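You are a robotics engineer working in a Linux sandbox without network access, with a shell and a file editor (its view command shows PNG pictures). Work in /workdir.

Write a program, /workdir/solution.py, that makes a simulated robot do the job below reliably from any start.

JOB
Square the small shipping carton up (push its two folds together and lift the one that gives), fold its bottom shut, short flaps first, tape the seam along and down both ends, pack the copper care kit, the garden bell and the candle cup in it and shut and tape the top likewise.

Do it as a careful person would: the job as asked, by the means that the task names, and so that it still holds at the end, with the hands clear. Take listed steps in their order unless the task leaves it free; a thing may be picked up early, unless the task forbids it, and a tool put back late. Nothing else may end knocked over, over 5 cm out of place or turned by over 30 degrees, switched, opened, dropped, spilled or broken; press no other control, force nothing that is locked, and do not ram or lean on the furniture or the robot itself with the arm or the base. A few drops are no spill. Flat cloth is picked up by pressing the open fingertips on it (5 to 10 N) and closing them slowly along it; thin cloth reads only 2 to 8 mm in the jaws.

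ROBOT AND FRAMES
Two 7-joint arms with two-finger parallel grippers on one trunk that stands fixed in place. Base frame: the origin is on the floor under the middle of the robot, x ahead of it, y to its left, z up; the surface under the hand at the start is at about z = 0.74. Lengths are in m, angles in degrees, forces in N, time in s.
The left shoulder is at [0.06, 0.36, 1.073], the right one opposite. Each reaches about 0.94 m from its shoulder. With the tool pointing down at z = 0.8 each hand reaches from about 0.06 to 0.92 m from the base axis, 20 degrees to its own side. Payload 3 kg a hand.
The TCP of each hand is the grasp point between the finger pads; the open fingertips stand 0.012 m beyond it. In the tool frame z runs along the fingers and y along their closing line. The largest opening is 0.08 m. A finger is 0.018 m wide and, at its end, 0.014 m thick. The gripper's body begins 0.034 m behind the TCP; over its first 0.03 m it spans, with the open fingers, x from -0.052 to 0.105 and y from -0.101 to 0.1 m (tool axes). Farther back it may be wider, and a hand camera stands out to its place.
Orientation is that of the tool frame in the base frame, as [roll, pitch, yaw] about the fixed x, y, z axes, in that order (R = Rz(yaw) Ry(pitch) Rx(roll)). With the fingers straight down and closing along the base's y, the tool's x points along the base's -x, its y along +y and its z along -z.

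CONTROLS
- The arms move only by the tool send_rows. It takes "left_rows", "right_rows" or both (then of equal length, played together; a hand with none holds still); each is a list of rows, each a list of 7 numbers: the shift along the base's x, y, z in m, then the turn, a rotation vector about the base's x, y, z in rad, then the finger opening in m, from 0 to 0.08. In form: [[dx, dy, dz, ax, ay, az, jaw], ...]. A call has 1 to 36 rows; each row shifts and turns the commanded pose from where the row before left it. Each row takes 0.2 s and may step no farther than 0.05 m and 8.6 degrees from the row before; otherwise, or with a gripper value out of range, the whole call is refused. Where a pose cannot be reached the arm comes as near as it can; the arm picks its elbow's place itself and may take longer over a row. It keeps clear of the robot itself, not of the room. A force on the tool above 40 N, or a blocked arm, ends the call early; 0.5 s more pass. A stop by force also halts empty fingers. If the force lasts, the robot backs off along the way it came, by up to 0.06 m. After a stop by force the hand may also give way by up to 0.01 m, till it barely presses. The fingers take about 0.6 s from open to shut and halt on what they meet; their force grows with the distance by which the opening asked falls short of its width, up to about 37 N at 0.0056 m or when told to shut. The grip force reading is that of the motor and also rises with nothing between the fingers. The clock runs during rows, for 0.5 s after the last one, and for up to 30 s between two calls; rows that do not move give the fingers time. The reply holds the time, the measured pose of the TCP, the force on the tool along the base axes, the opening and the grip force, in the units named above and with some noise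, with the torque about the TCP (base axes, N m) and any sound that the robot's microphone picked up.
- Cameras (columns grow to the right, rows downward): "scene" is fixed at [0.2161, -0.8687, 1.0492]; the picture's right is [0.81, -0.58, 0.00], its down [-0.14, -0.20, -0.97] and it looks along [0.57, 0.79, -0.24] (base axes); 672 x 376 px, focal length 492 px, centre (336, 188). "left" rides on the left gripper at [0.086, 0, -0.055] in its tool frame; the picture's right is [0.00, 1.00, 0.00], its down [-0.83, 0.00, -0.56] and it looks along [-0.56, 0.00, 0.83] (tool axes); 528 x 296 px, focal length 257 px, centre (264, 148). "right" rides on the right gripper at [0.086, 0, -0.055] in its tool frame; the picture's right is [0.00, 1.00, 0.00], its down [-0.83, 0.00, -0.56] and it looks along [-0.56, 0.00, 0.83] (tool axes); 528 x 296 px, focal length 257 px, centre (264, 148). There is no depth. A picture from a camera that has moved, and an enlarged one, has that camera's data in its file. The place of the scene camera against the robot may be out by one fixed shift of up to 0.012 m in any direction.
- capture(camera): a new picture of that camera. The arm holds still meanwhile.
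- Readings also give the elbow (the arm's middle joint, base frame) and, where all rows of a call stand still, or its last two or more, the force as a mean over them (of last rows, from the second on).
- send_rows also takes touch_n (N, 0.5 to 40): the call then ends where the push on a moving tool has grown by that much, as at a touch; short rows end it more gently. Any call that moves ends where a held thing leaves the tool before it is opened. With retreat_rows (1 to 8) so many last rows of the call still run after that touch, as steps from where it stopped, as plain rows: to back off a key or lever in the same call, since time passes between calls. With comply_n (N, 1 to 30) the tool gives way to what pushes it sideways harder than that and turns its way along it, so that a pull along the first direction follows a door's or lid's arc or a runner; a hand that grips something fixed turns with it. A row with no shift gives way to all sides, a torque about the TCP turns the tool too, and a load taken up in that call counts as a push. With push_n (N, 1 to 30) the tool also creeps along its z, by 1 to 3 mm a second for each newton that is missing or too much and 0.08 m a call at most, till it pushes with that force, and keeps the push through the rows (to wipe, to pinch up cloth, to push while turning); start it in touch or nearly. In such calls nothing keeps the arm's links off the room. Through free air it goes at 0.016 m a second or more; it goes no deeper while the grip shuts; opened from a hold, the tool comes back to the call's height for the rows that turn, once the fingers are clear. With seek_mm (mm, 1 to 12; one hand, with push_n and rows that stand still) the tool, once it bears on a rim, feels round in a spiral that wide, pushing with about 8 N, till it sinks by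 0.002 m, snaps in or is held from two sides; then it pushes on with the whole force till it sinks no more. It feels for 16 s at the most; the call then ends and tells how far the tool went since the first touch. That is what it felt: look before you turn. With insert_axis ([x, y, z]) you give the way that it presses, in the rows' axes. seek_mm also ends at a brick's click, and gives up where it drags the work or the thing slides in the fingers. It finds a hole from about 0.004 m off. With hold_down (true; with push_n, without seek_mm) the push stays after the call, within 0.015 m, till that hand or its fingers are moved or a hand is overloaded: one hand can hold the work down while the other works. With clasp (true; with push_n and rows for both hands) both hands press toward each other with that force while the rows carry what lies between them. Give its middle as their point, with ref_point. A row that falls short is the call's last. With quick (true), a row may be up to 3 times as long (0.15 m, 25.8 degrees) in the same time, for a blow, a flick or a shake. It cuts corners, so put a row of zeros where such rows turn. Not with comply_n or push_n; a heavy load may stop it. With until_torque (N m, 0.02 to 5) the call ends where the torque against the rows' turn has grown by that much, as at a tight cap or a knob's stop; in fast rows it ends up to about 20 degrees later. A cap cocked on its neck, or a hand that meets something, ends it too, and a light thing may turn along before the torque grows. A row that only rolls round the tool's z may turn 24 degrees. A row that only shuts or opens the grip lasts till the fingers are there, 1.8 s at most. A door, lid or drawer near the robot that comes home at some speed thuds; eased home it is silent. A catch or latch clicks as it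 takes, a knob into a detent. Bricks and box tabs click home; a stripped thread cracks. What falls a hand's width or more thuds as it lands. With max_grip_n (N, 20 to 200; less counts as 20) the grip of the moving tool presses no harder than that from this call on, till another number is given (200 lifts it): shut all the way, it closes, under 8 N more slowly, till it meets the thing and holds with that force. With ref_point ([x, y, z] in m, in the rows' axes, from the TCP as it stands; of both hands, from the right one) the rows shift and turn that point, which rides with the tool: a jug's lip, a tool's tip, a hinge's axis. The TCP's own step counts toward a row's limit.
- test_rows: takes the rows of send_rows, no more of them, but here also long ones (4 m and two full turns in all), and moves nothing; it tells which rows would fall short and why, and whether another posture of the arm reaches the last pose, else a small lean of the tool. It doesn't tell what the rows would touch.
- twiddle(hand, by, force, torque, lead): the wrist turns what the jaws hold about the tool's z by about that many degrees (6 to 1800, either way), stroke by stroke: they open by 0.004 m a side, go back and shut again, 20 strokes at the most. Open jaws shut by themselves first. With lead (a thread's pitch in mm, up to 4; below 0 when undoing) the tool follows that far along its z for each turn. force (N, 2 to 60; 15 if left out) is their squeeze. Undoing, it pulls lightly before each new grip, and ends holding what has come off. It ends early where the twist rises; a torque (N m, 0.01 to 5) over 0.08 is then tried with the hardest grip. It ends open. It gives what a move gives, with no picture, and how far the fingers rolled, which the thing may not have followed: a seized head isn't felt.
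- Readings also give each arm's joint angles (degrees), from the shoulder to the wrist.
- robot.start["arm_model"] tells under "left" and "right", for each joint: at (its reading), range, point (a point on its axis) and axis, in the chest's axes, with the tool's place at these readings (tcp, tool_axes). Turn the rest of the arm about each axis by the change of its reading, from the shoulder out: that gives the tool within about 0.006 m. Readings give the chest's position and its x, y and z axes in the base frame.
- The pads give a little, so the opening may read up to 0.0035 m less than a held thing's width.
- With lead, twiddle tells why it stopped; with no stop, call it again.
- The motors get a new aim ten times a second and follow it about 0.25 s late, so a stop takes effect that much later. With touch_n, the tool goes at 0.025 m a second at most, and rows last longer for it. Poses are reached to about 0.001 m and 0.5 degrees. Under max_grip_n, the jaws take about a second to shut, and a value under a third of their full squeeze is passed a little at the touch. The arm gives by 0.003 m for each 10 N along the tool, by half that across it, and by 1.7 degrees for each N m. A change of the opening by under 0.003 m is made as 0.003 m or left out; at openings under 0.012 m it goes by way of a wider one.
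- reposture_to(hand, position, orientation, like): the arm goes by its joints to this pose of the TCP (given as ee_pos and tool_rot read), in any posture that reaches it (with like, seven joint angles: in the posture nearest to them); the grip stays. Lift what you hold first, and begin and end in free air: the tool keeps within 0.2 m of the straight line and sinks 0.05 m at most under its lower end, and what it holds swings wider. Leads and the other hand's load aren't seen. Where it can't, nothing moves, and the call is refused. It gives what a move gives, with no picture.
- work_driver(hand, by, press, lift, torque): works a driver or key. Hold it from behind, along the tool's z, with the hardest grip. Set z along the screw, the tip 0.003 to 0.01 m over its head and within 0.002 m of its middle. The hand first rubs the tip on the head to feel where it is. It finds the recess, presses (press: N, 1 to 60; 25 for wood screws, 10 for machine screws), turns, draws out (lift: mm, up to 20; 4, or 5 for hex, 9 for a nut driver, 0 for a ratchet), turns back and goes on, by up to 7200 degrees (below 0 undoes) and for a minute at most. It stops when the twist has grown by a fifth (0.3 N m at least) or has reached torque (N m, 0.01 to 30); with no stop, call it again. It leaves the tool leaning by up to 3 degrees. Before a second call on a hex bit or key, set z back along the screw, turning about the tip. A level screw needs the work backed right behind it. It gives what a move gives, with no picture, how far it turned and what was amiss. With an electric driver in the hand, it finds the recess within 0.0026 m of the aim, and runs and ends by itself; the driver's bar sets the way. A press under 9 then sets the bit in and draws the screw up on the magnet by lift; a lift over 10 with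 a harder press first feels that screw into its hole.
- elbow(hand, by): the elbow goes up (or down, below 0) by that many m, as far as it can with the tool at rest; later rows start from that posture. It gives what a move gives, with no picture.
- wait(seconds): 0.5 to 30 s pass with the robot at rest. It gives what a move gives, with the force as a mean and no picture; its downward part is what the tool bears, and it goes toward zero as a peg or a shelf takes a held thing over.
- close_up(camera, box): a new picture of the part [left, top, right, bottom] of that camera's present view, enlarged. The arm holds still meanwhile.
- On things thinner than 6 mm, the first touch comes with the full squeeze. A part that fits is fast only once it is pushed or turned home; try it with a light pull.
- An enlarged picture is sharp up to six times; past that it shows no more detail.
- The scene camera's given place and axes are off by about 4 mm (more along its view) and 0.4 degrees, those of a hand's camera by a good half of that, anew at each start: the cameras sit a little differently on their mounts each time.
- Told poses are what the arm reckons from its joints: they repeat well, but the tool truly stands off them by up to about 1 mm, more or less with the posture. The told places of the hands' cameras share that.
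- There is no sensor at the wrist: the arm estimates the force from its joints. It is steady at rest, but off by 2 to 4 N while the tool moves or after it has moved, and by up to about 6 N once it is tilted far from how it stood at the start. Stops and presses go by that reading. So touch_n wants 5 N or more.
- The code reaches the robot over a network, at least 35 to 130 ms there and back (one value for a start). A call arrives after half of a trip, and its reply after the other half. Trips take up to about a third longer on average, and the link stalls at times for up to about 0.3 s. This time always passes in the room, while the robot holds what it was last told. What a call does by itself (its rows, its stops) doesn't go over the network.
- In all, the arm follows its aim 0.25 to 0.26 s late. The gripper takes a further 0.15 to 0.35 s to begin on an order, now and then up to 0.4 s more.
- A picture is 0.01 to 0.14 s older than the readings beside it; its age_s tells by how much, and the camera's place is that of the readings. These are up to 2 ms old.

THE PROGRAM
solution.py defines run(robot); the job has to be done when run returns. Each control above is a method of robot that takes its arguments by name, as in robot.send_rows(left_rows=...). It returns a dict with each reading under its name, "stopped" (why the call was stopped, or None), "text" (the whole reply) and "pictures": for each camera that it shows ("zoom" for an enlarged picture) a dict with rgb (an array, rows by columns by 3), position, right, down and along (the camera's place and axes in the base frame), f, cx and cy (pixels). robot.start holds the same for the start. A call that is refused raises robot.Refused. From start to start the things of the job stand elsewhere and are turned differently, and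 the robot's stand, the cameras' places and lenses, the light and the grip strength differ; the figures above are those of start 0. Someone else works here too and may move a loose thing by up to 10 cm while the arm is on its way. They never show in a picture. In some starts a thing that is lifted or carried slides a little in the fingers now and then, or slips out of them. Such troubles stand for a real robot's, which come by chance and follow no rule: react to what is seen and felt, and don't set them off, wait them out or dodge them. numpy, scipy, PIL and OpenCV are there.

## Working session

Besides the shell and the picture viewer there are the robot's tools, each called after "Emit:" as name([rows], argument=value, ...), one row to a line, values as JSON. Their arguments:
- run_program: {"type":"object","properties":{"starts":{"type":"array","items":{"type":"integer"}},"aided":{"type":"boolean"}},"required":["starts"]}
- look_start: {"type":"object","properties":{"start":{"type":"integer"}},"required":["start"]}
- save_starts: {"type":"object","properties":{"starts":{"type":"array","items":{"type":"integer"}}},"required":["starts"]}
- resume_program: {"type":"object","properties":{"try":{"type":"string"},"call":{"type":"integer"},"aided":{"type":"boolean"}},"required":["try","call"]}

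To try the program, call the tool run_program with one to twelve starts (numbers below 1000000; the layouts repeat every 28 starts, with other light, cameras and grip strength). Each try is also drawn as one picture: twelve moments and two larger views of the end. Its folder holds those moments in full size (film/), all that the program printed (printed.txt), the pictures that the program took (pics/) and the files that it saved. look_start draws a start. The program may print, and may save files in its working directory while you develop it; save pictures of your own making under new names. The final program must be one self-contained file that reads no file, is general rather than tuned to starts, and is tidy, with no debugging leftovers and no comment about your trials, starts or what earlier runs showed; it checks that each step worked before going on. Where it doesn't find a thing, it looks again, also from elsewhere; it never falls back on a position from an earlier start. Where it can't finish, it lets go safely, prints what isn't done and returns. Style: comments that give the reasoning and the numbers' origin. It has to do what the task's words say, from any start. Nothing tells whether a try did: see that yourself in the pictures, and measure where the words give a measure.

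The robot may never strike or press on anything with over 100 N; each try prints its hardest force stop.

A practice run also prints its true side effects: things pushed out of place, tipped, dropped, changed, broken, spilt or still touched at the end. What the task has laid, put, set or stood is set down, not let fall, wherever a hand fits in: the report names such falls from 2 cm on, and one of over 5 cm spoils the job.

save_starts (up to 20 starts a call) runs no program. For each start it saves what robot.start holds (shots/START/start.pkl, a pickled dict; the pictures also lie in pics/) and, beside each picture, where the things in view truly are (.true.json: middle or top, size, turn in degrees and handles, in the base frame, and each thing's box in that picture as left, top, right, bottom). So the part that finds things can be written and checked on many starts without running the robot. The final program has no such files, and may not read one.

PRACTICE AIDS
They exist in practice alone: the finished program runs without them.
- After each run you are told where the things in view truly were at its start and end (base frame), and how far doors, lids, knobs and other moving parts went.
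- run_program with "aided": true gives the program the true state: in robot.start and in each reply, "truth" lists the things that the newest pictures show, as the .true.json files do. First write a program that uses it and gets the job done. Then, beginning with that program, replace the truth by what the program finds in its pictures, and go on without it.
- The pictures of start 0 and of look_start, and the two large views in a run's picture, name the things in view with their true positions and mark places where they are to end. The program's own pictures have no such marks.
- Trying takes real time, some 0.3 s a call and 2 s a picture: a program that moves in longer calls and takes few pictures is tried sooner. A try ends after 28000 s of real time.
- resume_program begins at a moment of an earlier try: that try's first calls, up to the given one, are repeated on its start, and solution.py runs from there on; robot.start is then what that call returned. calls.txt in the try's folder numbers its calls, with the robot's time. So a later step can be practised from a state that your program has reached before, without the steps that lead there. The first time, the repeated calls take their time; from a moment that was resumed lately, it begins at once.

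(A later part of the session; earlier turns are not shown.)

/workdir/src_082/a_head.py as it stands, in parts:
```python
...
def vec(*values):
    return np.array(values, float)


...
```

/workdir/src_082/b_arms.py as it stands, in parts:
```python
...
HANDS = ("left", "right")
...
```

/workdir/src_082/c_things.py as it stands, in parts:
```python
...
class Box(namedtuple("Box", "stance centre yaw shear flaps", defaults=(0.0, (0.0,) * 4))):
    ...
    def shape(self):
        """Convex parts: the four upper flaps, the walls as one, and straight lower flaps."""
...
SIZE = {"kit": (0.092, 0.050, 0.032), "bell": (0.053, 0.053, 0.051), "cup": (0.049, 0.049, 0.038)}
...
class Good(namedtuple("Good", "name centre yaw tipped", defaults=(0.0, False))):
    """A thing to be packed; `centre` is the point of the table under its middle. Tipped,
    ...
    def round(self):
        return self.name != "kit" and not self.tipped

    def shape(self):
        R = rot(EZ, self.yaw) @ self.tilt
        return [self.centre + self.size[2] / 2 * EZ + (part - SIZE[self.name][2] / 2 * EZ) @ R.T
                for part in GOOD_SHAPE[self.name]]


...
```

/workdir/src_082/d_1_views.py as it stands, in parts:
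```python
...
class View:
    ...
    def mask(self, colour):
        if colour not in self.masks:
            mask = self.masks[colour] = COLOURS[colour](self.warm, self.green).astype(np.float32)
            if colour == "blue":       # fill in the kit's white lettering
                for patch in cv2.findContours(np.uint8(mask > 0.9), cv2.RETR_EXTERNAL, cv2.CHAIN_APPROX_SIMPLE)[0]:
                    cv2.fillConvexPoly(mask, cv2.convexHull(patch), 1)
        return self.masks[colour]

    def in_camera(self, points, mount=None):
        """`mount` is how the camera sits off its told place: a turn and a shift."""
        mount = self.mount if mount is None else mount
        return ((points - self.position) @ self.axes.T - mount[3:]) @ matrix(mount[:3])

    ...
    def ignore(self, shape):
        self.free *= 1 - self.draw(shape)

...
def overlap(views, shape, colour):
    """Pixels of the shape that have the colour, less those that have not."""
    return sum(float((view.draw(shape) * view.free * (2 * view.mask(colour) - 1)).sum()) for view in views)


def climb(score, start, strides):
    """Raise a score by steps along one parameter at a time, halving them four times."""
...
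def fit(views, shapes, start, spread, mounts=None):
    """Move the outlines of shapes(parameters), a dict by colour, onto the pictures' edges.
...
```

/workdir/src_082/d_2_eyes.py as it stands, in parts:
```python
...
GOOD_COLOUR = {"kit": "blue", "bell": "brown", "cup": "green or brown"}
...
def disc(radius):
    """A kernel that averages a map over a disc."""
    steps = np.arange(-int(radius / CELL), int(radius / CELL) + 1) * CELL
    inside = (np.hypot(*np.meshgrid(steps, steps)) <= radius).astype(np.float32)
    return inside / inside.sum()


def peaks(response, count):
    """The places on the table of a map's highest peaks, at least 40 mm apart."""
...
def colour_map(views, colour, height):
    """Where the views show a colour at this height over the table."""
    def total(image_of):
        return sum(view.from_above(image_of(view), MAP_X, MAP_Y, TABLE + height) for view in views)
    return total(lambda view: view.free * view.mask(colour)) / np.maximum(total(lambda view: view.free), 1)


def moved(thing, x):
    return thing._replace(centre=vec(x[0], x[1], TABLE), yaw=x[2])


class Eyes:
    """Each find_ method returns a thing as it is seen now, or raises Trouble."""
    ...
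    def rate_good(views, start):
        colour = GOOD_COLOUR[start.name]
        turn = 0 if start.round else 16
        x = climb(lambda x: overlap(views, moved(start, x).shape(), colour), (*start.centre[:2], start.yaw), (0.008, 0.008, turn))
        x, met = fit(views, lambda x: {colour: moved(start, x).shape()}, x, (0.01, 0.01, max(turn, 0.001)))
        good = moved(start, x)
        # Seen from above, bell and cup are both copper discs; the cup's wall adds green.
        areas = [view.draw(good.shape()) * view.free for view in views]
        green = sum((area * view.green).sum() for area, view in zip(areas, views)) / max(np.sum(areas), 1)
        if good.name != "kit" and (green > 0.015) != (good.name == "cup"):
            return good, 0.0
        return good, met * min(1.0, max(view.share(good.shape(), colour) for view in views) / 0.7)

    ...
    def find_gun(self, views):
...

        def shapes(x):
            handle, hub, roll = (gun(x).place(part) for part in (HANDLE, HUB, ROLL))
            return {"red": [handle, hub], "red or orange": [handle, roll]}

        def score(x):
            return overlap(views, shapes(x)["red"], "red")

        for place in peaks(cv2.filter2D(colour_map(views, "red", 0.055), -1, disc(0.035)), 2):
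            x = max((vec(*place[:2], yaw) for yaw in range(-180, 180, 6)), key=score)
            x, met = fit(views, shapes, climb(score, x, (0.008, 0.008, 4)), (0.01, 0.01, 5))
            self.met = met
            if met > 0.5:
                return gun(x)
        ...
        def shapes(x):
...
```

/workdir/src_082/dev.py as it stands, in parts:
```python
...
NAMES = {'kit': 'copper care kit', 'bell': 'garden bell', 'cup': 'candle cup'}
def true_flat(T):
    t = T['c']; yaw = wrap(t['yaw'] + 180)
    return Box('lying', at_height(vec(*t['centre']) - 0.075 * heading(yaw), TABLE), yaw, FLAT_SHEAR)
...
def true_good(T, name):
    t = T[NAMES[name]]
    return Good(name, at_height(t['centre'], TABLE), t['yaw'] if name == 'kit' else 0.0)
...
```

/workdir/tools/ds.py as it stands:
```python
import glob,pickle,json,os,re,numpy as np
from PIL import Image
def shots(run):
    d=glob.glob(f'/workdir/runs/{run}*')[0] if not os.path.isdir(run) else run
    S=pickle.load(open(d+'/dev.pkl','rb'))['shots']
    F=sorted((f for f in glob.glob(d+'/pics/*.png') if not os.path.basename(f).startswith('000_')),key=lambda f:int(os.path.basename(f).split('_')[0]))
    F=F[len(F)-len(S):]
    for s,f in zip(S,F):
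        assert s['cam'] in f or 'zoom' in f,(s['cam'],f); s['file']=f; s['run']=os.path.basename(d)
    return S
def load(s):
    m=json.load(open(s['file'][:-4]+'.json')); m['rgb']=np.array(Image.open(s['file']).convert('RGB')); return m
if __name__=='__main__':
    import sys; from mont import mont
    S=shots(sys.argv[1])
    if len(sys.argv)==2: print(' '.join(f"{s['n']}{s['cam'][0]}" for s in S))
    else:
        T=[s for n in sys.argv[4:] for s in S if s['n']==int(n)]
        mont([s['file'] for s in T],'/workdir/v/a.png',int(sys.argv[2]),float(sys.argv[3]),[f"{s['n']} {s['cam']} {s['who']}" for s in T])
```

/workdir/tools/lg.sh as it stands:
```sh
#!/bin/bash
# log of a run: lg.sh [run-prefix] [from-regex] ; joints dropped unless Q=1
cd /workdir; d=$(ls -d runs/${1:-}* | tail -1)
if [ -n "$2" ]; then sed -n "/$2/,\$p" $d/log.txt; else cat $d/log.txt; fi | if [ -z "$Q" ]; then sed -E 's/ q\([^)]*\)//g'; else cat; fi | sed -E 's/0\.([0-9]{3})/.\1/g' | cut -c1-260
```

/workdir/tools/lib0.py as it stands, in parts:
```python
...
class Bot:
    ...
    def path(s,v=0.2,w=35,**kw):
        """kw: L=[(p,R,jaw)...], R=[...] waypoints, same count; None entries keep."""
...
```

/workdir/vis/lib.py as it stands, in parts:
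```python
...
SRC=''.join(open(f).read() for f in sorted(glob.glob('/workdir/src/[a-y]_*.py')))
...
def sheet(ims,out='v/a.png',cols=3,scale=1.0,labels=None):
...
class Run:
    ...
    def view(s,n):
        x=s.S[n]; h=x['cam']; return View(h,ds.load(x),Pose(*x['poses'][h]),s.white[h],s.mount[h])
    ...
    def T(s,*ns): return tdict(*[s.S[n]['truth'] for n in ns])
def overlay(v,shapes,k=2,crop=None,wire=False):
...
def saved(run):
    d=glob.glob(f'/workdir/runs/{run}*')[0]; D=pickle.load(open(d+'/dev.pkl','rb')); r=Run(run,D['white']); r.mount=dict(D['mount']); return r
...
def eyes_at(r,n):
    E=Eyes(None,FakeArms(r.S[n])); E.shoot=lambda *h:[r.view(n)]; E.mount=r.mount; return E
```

```bash
cd /workdir; tools/lg.sh 085_start57 | head -60; ls runs/085_start57 runs/085_start57/pics | head -60
```

```text
== 0 find the things (call 0)
1 [2] survey:1247 L p(.609 .120 1.197) F(-1 2 1) T(-0.12 0.06 -0.04) g80.0/0 R p(.618 -.480 1.165) F(4 -2 2) T(0.23 0.14 0.00) g80.0/0 
   > find_left_edge .3979999999999999
   > find_flat lying (.7151 -.2619) yaw 86.0 shear -88.0 flaps (0 0 0 0) err (-1.7 -0.0) 0.0
4 [4] survey:1248 R p(.619 -.480 1.165) F(3 -0 0) T(0.03 0.22 0.02) g80.0/0 
   > find_gun (.6308 -.5338) -12.8 met 0.92 err (-3.2 1.4 0.0) 0.2
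6 [5] look_at_goods:1267<survey:1249 L p(.609 .119 1.197) F(-0 2 0) T(-0.15 0.11 -0.10) g80.0/0 
   > find_good kit (.6416 .1446) 46  met 1.00 err (0.6 -0.4) 0.3 tilt 0
   > find_good bell (.6372 .0070) 0  met 1.00 err (1.2 1.0) 0.0 tilt 0
   > find_good cup (.8047 .1460) 0  met 0.96 err (-2.3 1.0) 0.0 tilt 0
== 1 move the goods aside (call 7)
8 [7] look_at_goods:1267<park_goods:1392 L p(.610 .121 1.197) F(-1 2 1) T(-0.21 0.02 -0.02) g80.0/0 
   > find_good kit (.6420 .1443) 46  met 0.98 err (1.0 -0.7) 0.0 tilt 0
   > find_good bell (.6374 .0066) 0  met 1.00 err (1.4 0.6) 0.0 tilt 0
   > find_good cup (.8048 .1459) 0  met 1.00 err (-2.2 0.9) 0.0 tilt 0
11 [11] take:1318<transfer:1349 L p(.636 .006 .864) F(-0 1 -0) T(0.02 -0.01 0.31) g80.0/0 
   > find_good bell (.6359 .0071) -0  met 0.64 err (-0.1 1.1) -0.0 tilt 0
13 [12] take:1324<transfer:1349 L p(.637 .006 .814) F(-1 0 2) T(-0.13 -0.13 0.06) g80.0/0 
14 [15] take:1325<transfer:1349 L p(.636 .007 .764) F(-1 0 1) T(-0.08 0.10 0.14) g80.0/0 
16 [17] take:1329<transfer:1349 L p(.636 .007 .764) F(-1 0 1) T(-0.11 0.12 0.17) g41.6/38 
17 [18] transfer:1350<<genexpr>:1376 L p(.636 .007 .834) F(-1 -0 -1) T(0.05 -0.07 0.14) g41.6/39 
18 [21] transfer:1351<<genexpr>:1376 L p(.780 .258 .834) F(-1 -0 -1) T(-0.01 -0.07 0.11) g41.6/40 
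19 [23] set_down:1336<transfer:1352 L p(.781 .259 .789) F(-0 1 0) T(-0.10 -0.02 0.10) g41.6/40 
20 [24] set_down:1337<transfer:1352 L p(.780 .259 .764) F(-1 1 -2) T(-0.03 -0.05 0.20) g41.6/39 
21 [26] set_down:1338<transfer:1352 L p(.780 .259 .764) F(-1 0 -1) T(0.04 -0.02 0.20) g79.6/0 
22 [31] look_at_goods:1267<park_goods:1392 L p(.610 .121 1.197) F(-0 1 0) T(-0.19 -0.08 0.01) g79.6/0 
   > find_good kit (.6420 .1445) 46  met 1.00 err (1.0 -0.5) 0.4 tilt 0
   > find_good bell (.7779 .2568) 0  met 1.00 err (-2.1 -0.2) 0.0 tilt 0
   > find_good cup (.8049 .1461) 0  met 1.00 err (-2.1 1.1) 0.0 tilt 0
25 [36] take:1318<transfer:1349 L p(.804 .146 .864) F(-3 -1 -1) T(0.15 -0.19 0.07) g79.6/0 
   > find_good cup (.8094 .1449) 0  met 0.82 err (2.4 -0.1) 0.0 tilt 0
27 [37] take:1324<transfer:1349 L p(.810 .145 .815) F(-1 -3 -0) T(0.19 -0.25 0.18) g79.6/0 
28 [40] take:1325<transfer:1349 L p(.809 .145 .765) F(-4 -1 -1) T(0.28 -0.44 -0.03) g79.6/0 
30 [42] take:1329<transfer:1349 L p(.810 .145 .765) F(-3 -1 1) T(0.23 -0.34 0.03) g47.8/42 
31 [44] transfer:1350<<genexpr>:1376 L p(.809 .145 .834) F(-2 -0 -2) T(0.06 -0.28 -0.04) g47.8/42 
32 [46] transfer:1351<<genexpr>:1376 L p(.690 .332 .834) F(-1 -2 -2) T(0.10 -0.27 0.06) g47.8/42 
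33 [47] set_down:1336<transfer:1352 L p(.690 .331 .790) F(-2 -1 -1) T(-0.07 -0.41 0.01) g47.8/41 
34 [49] set_down:1337<transfer:1352 L p(.691 .331 .765) F(-1 -2 -1) T(0.15 -0.20 -0.01) g47.8/41 
35 [50] set_down:1338<transfer:1352 L p(.691 .331 .765) F(-1 -2 -1) T(0.15 -0.22 0.03) g79.8/0 
36 [58] look_at_goods:1267<park_goods:1392 L p(.609 .119 1.197) F(0 1 0) T(-0.23 0.14 0.01) g79.8/0 
   > find_good kit (.6415 .1448) 46  met 0.98 err (0.5 -0.2) 0.2 tilt 0
   > find_good bell (.7780 .2567) 0  met 0.97 err (-2.0 -0.3) 0.0 tilt 0
   > find_good cup (.6863 .3283) 0  met 0.97 err (-1.7 -1.7) 0.0 tilt 0
39 [61] take:1318<transfer:1349 L p(.641 .145 .864) F(-1 0 1) T(-0.14 -0.01 0.02) g79.8/0 
   > find_good TROUBLE the kit is not in sight met 0.50
!! recover <run_path>.Trouble: the kit is not in sight
41 [62] back_off:1184<recover:1158 R p(.623 -.479 1.164) F(2 -1 2) T(0.06 0.04 0.04) g80.0/0 
42 [65] back_off:1184<recover:1158 L p(.641 .145 1.061) F(-1 0 0) T(-0.02 -0.17 0.10) g79.8/0 
43 [68] rest:1197<recover:1158 L p(.536 .072 1.202) F(-0 0 1) T(0.10 0.07 0.01) g79.8/0 
44 [71] rest:1197<recover:1158 R p(.536 -.272 1.201) F(1 -1 5) T(-0.01 0.05 -0.03) g80.0/0 
   > find_flat lying (.7141 -.2622) yaw 86.1 shear -88.0 flaps (0 0 0 0) err (-2.6 -0.4) 0.1
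47 [74] look_at_goods:1267<park_goods:1392 L p(.609 .120 1.197) F(-0 2 1) T(-0.36 0.12 0.04) g79.8/0 
   > find_good kit (.6420 .1444) 46  met 1.00 err (1.0 -0.6) 0.3 tilt 0
   > find_good bell (.7782 .2567) 0  met 1.00 err (-1.8 -0.3) 0.0 tilt 0
   > find_good cup (.6867 .3284) 0  met 0.97 err (-1.3 -1.6) 0.0 tilt 0
50 [77] take:1318<transfer:1349 L p(.642 .145 .864) F(-0 0 1) T(0.03 -0.03 -0.05) g79.8/0 
   > find_good TROUBLE the kit is not in sight met 0.50
!! recover <run_path>.Trouble: the kit is not in sight
52 [78] back_off:1184<recover:1158 R p(.535 -.275 1.201) F(2 0 0) T(0.05 0.29 0.08) g80.0/0 
53 [81] back_off:1184<recover:1158 L p(.642 .145 1.060) F(-1 -0 1) T(-0.12 -0.08 -0.07) g79.8/0 
runs/085_start57:
calls.txt
dev.pkl
film
film.png
log.txt
pics
printed.txt
solution.py

runs/085_start57/pics:
000_left.json
000_left.png
000_right.json
000_right.png
000_scene.json
000_scene.png
002_left.json
002_left.png
003_right.json
003_right.png
005_right.json
005_right.png
008_left.json
008_left.png
010_left.json
010_left.png
014_left.json
014_left.png
017_left.json
017_left.png
028_left.json
028_left.png
032_left.json
032_left.png
035_left.json
035_left.png
046_left.json
046_left.png
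049_left.json
049_left.png
056_left.json
056_left.png
057_right.json
057_right.png
059_left.json
059_left.png
063_left.json
063_left.png
069_left.json
069_left.png
070_right.json
070_right.png
072_left.json
072_left.png
076_left.json
076_left.png
082_left.json
082_left.png
083_right.json
```

```bash
cd /workdir; cat > vis/t23.py <<'E'
exec(open('/workdir/vis/lib.py').read())
r=saved('085_start57'); v=r.view(40); T=r.T(40); g=true_good(T,'kit')
v2=r.view(37)
print(r.white, r.S[40]['poses']['left'])
sheet([overlay(v,{'blue':g.shape()},wire=True,k=1), np.uint8(v.mask('blue')*255), np.uint8(np.clip(v.warm*150+128,0,255)), overlay(v2,{'blue':g.shape()},wire=True,k=1)],cols=2,scale=1.5)
E
python3 vis/t23.py
```

```text
{'left': array([151.7863, 135.5   , 103.9349], dtype=float32), 'right': array([154.3633, 156.0312, 127.0247], dtype=float32)} (array([0.6414, 0.1451, 0.8643]), array([[-0.6921, -0.7217, -0.0062],
       [-0.7218,  0.6921,  0.0011],
       [ 0.0035,  0.0052, -1.    ]]), 0.0798)
```

View /workdir/v/a.png

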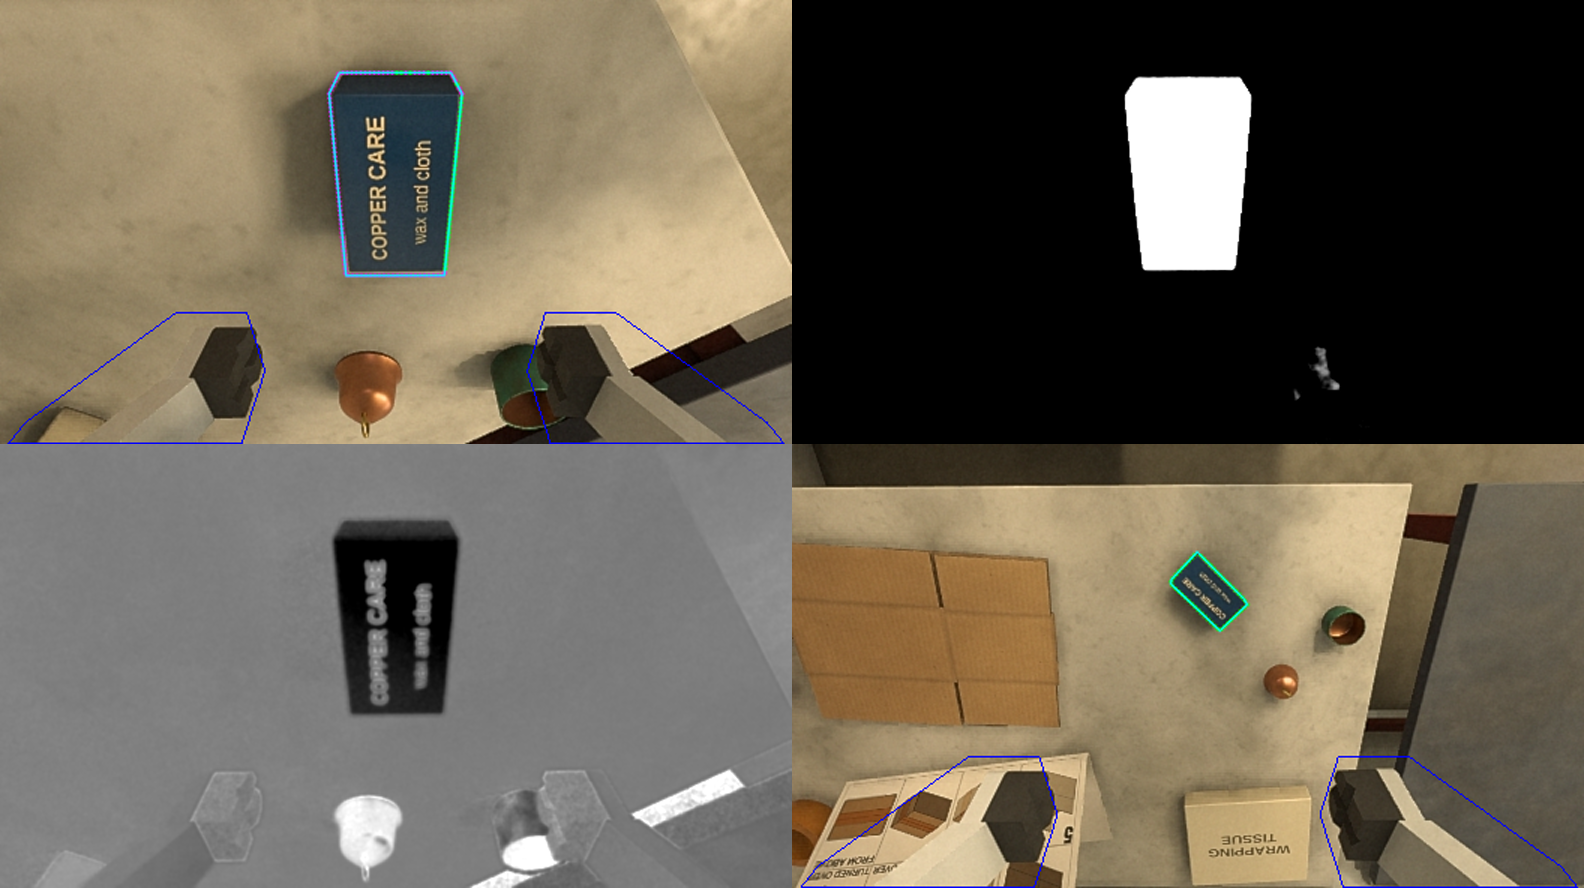

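```bash
cd /workdir; cat >> vis/t23.py <<'E'
E=eyes_at(r,40)
box=true_flat(r.T(2,3))
v.ignore(box.shape())
chart = colour_map([v], 'blue', 0.02)
places = peaks(1.6 * cv2.filter2D(chart, -1, disc(0.024)) - 2 * cv2.filter2D(chart, -1, disc(0.06)), 4)
print(places, g, v.free.mean())
for p in places:
  for y in (0,60,120):
    print(E.rate_good([v],Good('kit',p,y,False)))
print(box, [v.in_camera(p)[:,2].min() for p in box.shape()])
sheet([np.uint8(v.free*255)])
E
python3 vis/t23.py
```

```text
{'left': array([151.7863, 135.5   , 103.9349], dtype=float32), 'right': array([154.3633, 156.0312, 127.0247], dtype=float32)} (array([0.6414, 0.1451, 0.8643]), array([[-0.6921, -0.7217, -0.0062],
       [-0.7218,  0.6921,  0.0011],
       [ 0.0035,  0.0052, -1.    ]]), 0.0798)
[array([0.66 , 0.166, 0.74 ]), array([0.624, 0.13 , 0.74 ])] Good(name='kit', centre=array([0.641, 0.145, 0.74 ]), yaw=-134.0, tipped=False) 0.8734004
(Good(name='kit', centre=array([0.6419, 0.146 , 0.74  ]), yaw=np.float64(46.1526649386325), tipped=False), 0.4927536231884058)
(Good(name='kit', centre=array([0.6419, 0.146 , 0.74  ]), yaw=np.float64(46.1526649386325), tipped=False), 0.4927536231884058)
(Good(name='kit', centre=array([0.6419, 0.146 , 0.74  ]), yaw=np.float64(46.1526649386325), tipped=False), 0.4927536231884058)
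(Good(name='kit', centre=array([0.6419, 0.146 , 0.74  ]), yaw=np.float64(46.1526649386325), tipped=False), 0.4927536231884058)
(Good(name='kit', centre=array([0.6419, 0.146 , 0.74  ]), yaw=np.float64(46.1526649386325), tipped=False), 0.4927536231884058)
(Good(name='kit', centre=array([0.6419, 0.146 , 0.74  ]), yaw=np.float64(46.1526649386325), tipped=False), 0.4927536231884058)
Box(stance='lying', centre=array([ 0.7168, -0.2618,  0.74  ]), yaw=86.0, shear=-88.0, flaps=(0.0, 0.0, 0.0, 0.0)) [np.float64(0.08424312443943281), np.float64(-0.007891044266936991), np.float64(-0.009655787893406945), np.float64(0.06244532440378891), np.float64(-0.05026009256310503), np.float64(0.020091253246233943), np.float64(-0.07204291546013586), np.float64(-0.07636237962084826), np.float64(-0.0042612673236524165)]
```

```bash
cd /workdir; for d in runs/08[25]*; do grep -A1 -E "^[0-9]+ .* take:" $d/log.txt | grep find_good | sed "s#^#$(basename $d) #" ; done | awk '{for(i=1;i<=NF;i++) if($i=="met") print $(i+1), $1, $4}' | sort -n | head -40; grep -h find_good runs/08[25]*/log.txt | grep -v TROUBLE | awk '{for(i=1;i<=NF;i++) if($i=="met") print $(i+1)}' | sort -n | awk '{a[NR]=$1} END{print NR, a[1], a[int(NR*.01)], a[int(NR*.05)], a[int(NR*.1)], a[int(NR*.5)]}'; for f in find_gun find_box find_slide; do echo $f;  grep -h $f runs/08[25]*/log.txt | grep -v TROUBLE | awk '{for(i=1;i<=NF;i++) if($i=="met") print $(i+1)}' | sort -n | awk '{a[NR]=$1} END{print NR, a[1], a[2], a[3], a[int(NR*.05)], a[int(NR*.1)], a[int(NR*.5)]}'; done; ls vis
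```

```text
0.50 082_start43 kit
0.50 085_start57 TROUBLE
0.50 085_start57 TROUBLE
0.50 085_start57 TROUBLE
0.50 085_start57 TROUBLE
0.50 085_start57 TROUBLE
0.62 085_start70 cup
0.64 085_start57 bell
0.66 082_start28 kit
0.72 082_start43 cup
0.73 082_start22 cup
0.73 082_start43 bell
0.74 082_start28 bell
0.75 082_start16 cup
0.75 082_start22 bell
0.75 082_start43 bell
0.76 082_start28 cup
0.76 085_start65 cup
0.77 085_start60 kit
0.77 085_start67 kit
0.79 085_start66 kit
0.81 082_start22 kit
0.81 082_start34 cup
0.82 085_start57 cup
0.82 085_start65 cup
0.83 082_start16 kit
0.83 085_start65 kit
0.83 085_start66 cup
0.83 085_start70 cup
0.84 082_start16 cup
0.85 085_start59 cup
0.85 085_start65 cup
0.85 085_start70 kit
0.86 085_start61 cup
0.86 085_start64 kit
0.87 082_start24 bell
0.87 082_start45 cup
0.88 082_start24 cup
0.88 082_start28 cup
0.88 082_start34 cup
575 0.50 0.64 0.73 0.84 0.98
find_gun
159 0.82 0.82 0.82 0.84 0.85 0.91
find_box
334 0.80 0.80 0.81 0.84 0.86 0.94
find_slide
304 0.25 0.26 0.27 0.34 0.43 0.84
lib.py
t1.py
t10.py
t11.py
t12.py
t13.py
t14.py
t15.py
t16.py
t17.py
t18.py
t19.py
t2.py
t20.py
t21.py
t22.py
t23.py
t3.py
t4.py
t5.py
t6.py
t7.py
t8.py
t9.py
```

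```bash
cd /workdir; python3 - <<'E'
import re
p='src/d_2_eyes.py'; s=open(p).read()
old=s[s.index("        colour = GOOD_COLOUR[start.name]\n        turn"):s.index("        # Seen from above, bell and cup")]
new='''        def shapes(x):
            # From near by, a camera that sits 3 mm off shows it 2 % too large or too small.
            good = moved(start, x)
            return {colour: [good.centre + x[3] * (part - good.centre) for part in good.shape()]}

        colour = GOOD_COLOUR[start.name]
        turn = 0 if start.round else 16
        x = climb(lambda x: overlap(views, shapes(x)[colour], colour),
                  (*start.centre[:2], start.yaw, 1), (0.008, 0.008, turn, 0))
        x, met = fit(views, shapes, x, (0.01, 0.01, max(turn, 0.001), 0.012))
        good = moved(start, x)
'''
open('/tmp/old_eyes.py','w').write(s)
open(p,'w').write(s.replace(old,new))
E
cat > vis/t24.py <<'E'
exec(open('/workdir/vis/lib.py').read())
from multiprocessing import Pool
ns={}; exec(SRC.replace(open('/workdir/src/d_2_eyes.py').read(),open('/tmp/old_eyes.py').read()),ns)
def one(d):
    run=os.path.basename(d); out=[]
    try: r=saved(run)
    except Exception as e: return out
    M=dict(r.mount)
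    for n,s in r.S.items():
        if not s['who'].startswith(('take:','look_at_goods')) : continue
        r.mount=M if int(s['step'].split()[0])>2 else {h:np.zeros(6) for h in HANDS}
        T=r.T(n); close=s['who'].startswith('take:')
        if close and s['poses'][s['cam']][0][2]<0.83: continue
        for name in SIZE:
            if NAMES[name] not in T or T[NAMES[name]]['tilt']>5 or T[NAMES[name]]['centre'][2]>0.775: continue
            g=true_good(T,name)
            if close and np.linalg.norm(g.centre[:2]-s['poses'][s['cam']][0][:2])>0.045: continue
            if not close and (n%3 or g.centre[1]<0): continue
            res=[]
            for E in (ns['Eyes'],Eyes):
                f,q=E.rate_good([r.view(n)],g._replace(centre=g.centre+vec(.003,-.002,0)))
                res+=[q,*((f.centre-g.centre)[:2]*1000)]
            out.append((run,n,name,close,*res))
    return out
with Pool(8) as P: R=sum(P.map(one,sorted(glob.glob('runs/08[25]*')+glob.glob('runs/07[01]*'))),[])
for close in (True,False):
  for name in SIZE:
    A=np.array([x[4:] for x in R if x[3]==close and x[2]==name])
    print(close,name,len(A),'old',np.sort(A[:,0])[:6].round(2),np.hypot(A[:,1],A[:,2]).mean().round(2),np.hypot(A[:,1],A[:,2]).max().round(1),'new',np.sort(A[:,3])[:6].round(2),np.hypot(A[:,4],A[:,5]).mean().round(2),np.hypot(A[:,4],A[:,5]).max().round(1))
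for x in sorted(R,key=lambda x:x[7])[:10]: print(x[:4],np.round(x[4:],2))
E
nproc; time python3 vis/t24.py
```

```text
2
True kit 89 old [0.43 0.43 0.43 0.46 0.49 0.5 ] 1.46 3.4 new [0.94 0.96 0.98 0.98 0.98 0.99] 1.45 3.7
True bell 90 old [0.64 0.73 0.74 0.75 0.75 0.83] 1.64 4.9 new [0.96 0.97 0.98 0.98 0.98 0.98] 1.63 5.0
True cup 72 old [0.62 0.63 0.72 0.73 0.75 0.76] 1.56 3.5 new [0.8  0.81 0.82 0.83 0.84 0.84] 1.5 3.4
False kit 98 old [0.41 0.58 0.58 0.64 0.64 0.64] 3.25 11.3 new [0.38 0.64 0.64 0.64 0.64 0.65] 3.15 8.9
False bell 104 old [0.95 0.97 0.97 0.97 0.97 0.97] 3.0 8.5 new [0.95 0.97 0.97 0.97 0.97 0.97] 3.0 8.4
False cup 122 old [0.71 0.75 0.75 0.75 0.77 0.81] 2.72 7.8 new [0.75 0.75 0.77 0.79 0.79 0.8 ] 2.69 7.9
('071_start15', 9, 'kit', False) [ 0.58 -0.66 -5.43  0.38  0.57 -6.41]
('070_start8', 9, 'kit', False) [ 0.67 -0.33 -0.34  0.64  0.16  0.22]
('070_start8', 24, 'kit', False) [ 0.64 -0.13 -0.1   0.64  0.23  0.41]
('070_start8', 192, 'kit', False) [0.58 7.68 8.24 0.64 1.21 0.76]
('085_start64', 24, 'kit', False) [ 0.64 -0.63 -3.15  0.64 -0.55 -3.11]
('070_start15', 9, 'kit', False) [ 0.64 -2.72 -3.92  0.65 -2.69 -3.94]
('070_start4', 9, 'kit', False) [ 0.67 -2.24 -1.02  0.65 -0.09 -1.54]
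('082_start43', 9, 'kit', False) [ 0.65 -0.19 -5.31  0.65 -0.26 -5.26]
('085_start64', 9, 'kit', False) [ 0.64 -0.77 -3.58  0.67 -0.7  -3.54]
('071_start19', 9, 'kit', False) [0.69 3.36 1.03 0.69 3.45 1.1 ]
real	0m19.259s
user	0m34.355s
sys	0m3.085s
```

```bash
cd /workdir; cat > vis/t25.py <<'E'
exec(open('/workdir/vis/lib.py').read())
ims=[]
for run,n in (('071_start15',9),('070_start8',9),('085_start64',24),('070_start4',9),('082_start43',9),('071_start19',9)):
    r=saved(run); r.mount={h:np.zeros(6) for h in HANDS}; v=r.view(n); g=true_good(r.T(n),'kit'); f,q=Eyes.rate_good([v],g); print(run,g,f,q)
    ims.append(overlay(v,{'blue':f.shape()},k=3,crop=(420,330)))
sheet(ims,cols=3)
E
python3 vis/t25.py
```

```text
071_start15 Good(name='kit', centre=array([0.702, 0.065, 0.74 ]), yaw=-130.0, tipped=False) Good(name='kit', centre=array([0.6995, 0.061 , 0.74  ]), yaw=np.float64(-130.17136800737765), tipped=False) 0.6382978723404256
070_start8 Good(name='kit', centre=array([0.8  , 0.209, 0.74 ]), yaw=-37.0, tipped=False) Good(name='kit', centre=array([0.8002, 0.2092, 0.74  ]), yaw=np.float64(-35.10170925652256), tipped=False) 0.6444444444444445
085_start64 Good(name='kit', centre=array([0.8  , 0.209, 0.74 ]), yaw=-37.0, tipped=False) Good(name='kit', centre=array([0.7996, 0.2059, 0.74  ]), yaw=np.float64(-37.806574725459626), tipped=False) 0.6444444444444445
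070_start4 Good(name='kit', centre=array([0.681, 0.082, 0.74 ]), yaw=-103.0, tipped=False) Good(name='kit', centre=array([0.6785, 0.0811, 0.74  ]), yaw=np.float64(-102.57241255665751), tipped=False) 0.6875
082_start43 Good(name='kit', centre=array([0.702, 0.065, 0.74 ]), yaw=-130.0, tipped=False) Good(name='kit', centre=array([0.7017, 0.0597, 0.74  ]), yaw=np.float64(-129.90560349853683), tipped=False) 0.6458333333333334
071_start19 Good(name='kit', centre=array([0.69, 0.22, 0.74]), yaw=-10.0, tipped=False) Good(name='kit', centre=array([0.6934, 0.221 , 0.74  ]), yaw=np.float64(-9.296736262280202), tipped=False) 0.6875
```

View /workdir/v/a.png

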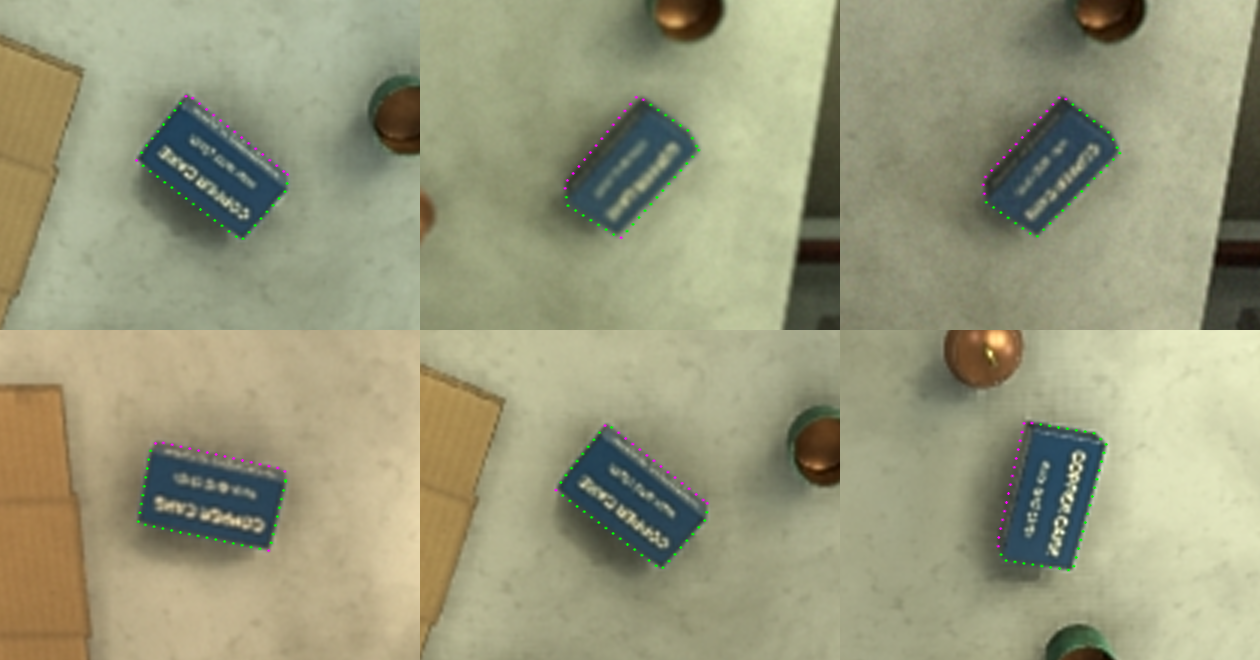

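```bash
cd /workdir; tools/lg.sh 085_start59 | grep -E "find_good|!!|==|take:" | head -50; cat runs/085_start59/printed.txt | head -20; cd tools; python3 - <<'E'
import ds
S=ds.shots('085_start59'); print([(s['n'],s['cam'],s['who'][:14]) for s in S][:40])
E
```

```text
== 0 find the things (call 0)
   > find_good kit (.7476 .0572) -32  met 0.98 err (-1.4 3.2) 0.2 tilt 0
   > find_good bell (.8656 .0192) -0  met 1.00 err (-2.4 3.2) -0.0 tilt 0
   > find_good cup (.7055 .1761) 0  met 1.00 err (-1.5 2.1) 0.0 tilt 0
== 1 move the goods aside (call 7)
   > find_good kit (.7476 .0573) -32  met 0.98 err (-1.4 3.3) 0.4 tilt 0
   > find_good bell (.8656 .0193) 0  met 1.00 err (-2.4 3.3) 0.0 tilt 0
   > find_good cup (.7054 .1762) 0  met 0.96 err (-1.6 2.2) 0.0 tilt 0
11 [15] take:1318<transfer:1349 L p(.866 .019 .864) F(-4 1 -0) T(-0.10 -0.22 -0.15) g80.1/0 
   > find_good bell (.8678 .0155) -0  met 0.99 err (-0.2 -0.5) -0.0 tilt 0
13 [16] take:1324<transfer:1349 L p(.868 .016 .815) F(-3 -0 -1) T(0.08 -0.21 -0.25) g80.1/0 
14 [19] take:1325<transfer:1349 L p(.867 .016 .764) F(-3 -0 -2) T(-0.04 -0.31 0.01) g80.1/0 
!! recover <run_path>.Trouble: the bell is not between the fingers
   > find_good kit (.7477 .0571) -32  met 0.98 err (-1.3 3.1) 0.3 tilt 0
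   > find_good bell (.9618 .0353) -0  met 1.00 err (-3.2 3.3) -0.0 tilt 0
   > find_good cup (.7055 .1760) 0  met 0.96 err (-1.5 2.0) 0.0 tilt 0
26 [40] take:1318<transfer:1349 L p(.747 .056 .863) F(-2 -0 -0) T(0.07 -0.01 -0.21) g80.1/0 
   > find_good kit (.7487 .0544) -32  met 0.99 err (-0.3 0.4) 0.2 tilt 0
28 [42] take:1324<transfer:1349 L p(.749 .054 .814) F(0 2 -0) T(-0.22 0.05 -0.08) g80.1/0 
29 [44] take:1325<transfer:1349 L p(.749 .055 .764) F(-1 1 -0) T(-0.04 0.12 0.03) g80.1/0 
31 [46] take:1329<transfer:1349 L p(.748 .055 .764) F(-1 1 -0) T(-0.04 0.15 0.02) g49.7/44 
   > find_good kit (.5999 .2170) 90  met 1.00 err (-0.1 3.0) -0.2 tilt 0
   > find_good bell (.9619 .0356) -0  met 1.00 err (-3.1 3.6) -0.0 tilt 0
   > find_good cup (.7054 .1764) 0  met 0.96 err (-1.6 2.4) 0.0 tilt 0
41 [67] take:1318<transfer:1349 L p(.705 .175 .863) F(-1 3 -1) T(-0.24 0.04 -0.16) g79.8/0 
   > find_good cup (.7069 .1735) -0  met 0.85 err (-0.1 -0.5) -0.0 tilt 0
43 [69] take:1324<transfer:1349 L p(.708 .174 .814) F(-1 0 1) T(-0.05 0.04 -0.12) g79.8/0 
44 [72] take:1325<transfer:1349 L p(.707 .174 .764) F(1 0 1) T(0.06 0.30 -0.01) g79.8/0 
46 [74] take:1329<transfer:1349 L p(.707 .174 .764) F(1 0 1) T(0.06 0.30 -0.01) g48.1/44 
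   > find_good kit (.5999 .2166) 90  met 0.98 err (-0.1 2.6) -0.4 tilt 0
   > find_good bell (.9616 .0354) -0  met 1.00 err (-3.4 3.4) -0.0 tilt 0
   > find_good cup (.7787 .1974) 0  met 0.96 err (-2.3 2.4) 0.0 tilt 0
!! recover <run_path>.Trouble: there is no way to move the goods aside
   > find_good kit (.5999 .2166) 90  met 0.98 err (-0.1 2.6) -0.1 tilt 0
   > find_good bell (.9616 .0353) -0  met 1.00 err (-3.4 3.3) -0.0 tilt 0
   > find_good cup (.7787 .1972) 0  met 0.93 err (-2.3 2.2) 0.0 tilt 0
!! recover <run_path>.Trouble: there is no way to move the goods aside
   > find_good kit (.6001 .2169) 90  met 0.98 err (0.1 2.9) -0.0 tilt 0
   > find_good bell (.9619 .0356) -0  met 1.00 err (-3.1 3.6) -0.0 tilt 0
   > find_good cup (.7787 .1974) 0  met 0.93 err (-2.3 2.4) 0.0 tilt 0
!! recover <run_path>.Trouble: there is no way to move the goods aside
   > find_good kit (.5998 .2166) -90  met 0.98 err (-0.2 2.6) -0.1 tilt 0
   > find_good bell (.9616 .0353) -0  met 1.00 err (-3.4 3.3) -0.0 tilt 0
   > find_good cup (.7788 .1974) 0  met 0.96 err (-2.2 2.4) 0.0 tilt 0
!! recover <run_path>.Trouble: there is no way to move the goods aside
Trying to move the goods aside: the bell is not between the fingers
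Trying to move the goods aside: there is no way to move the goods aside
Trying to move the goods aside: there is no way to move the goods aside
Trying to move the goods aside: there is no way to move the goods aside
Trying to move the goods aside: there is no way to move the goods aside
FAILED 1 move the goods aside call 87 RuntimeError('gave up')
[(2, 'left', 'survey:1247'), (3, 'right', 'survey:1247'), (5, 'right', 'survey:1248'), (7, 'left', 'look_at_goods:'), (9, 'left', 'look_at_goods:'), (12, 'left', 'take:1319<tran'), (15, 'left', 'take:1327<tran'), (21, 'left', 'look_at_box:12'), (22, 'right', 'look_at_box:12'), (24, 'left', 'look_at_goods:'), (27, 'left', 'take:1319<tran'), (30, 'left', 'take:1327<tran'), (38, 'left', 'look_at_goods:'), (42, 'left', 'take:1319<tran'), (45, 'left', 'take:1327<tran'), (53, 'left', 'look_at_goods:'), (60, 'left', 'look_at_box:12'), (61, 'right', 'look_at_box:12'), (63, 'left', 'look_at_goods:'), (69, 'left', 'look_at_box:12'), (70, 'right', 'look_at_box:12'), (72, 'left', 'look_at_goods:'), (78, 'left', 'look_at_box:12'), (79, 'right', 'look_at_box:12'), (81, 'left', 'look_at_goods:')]
```

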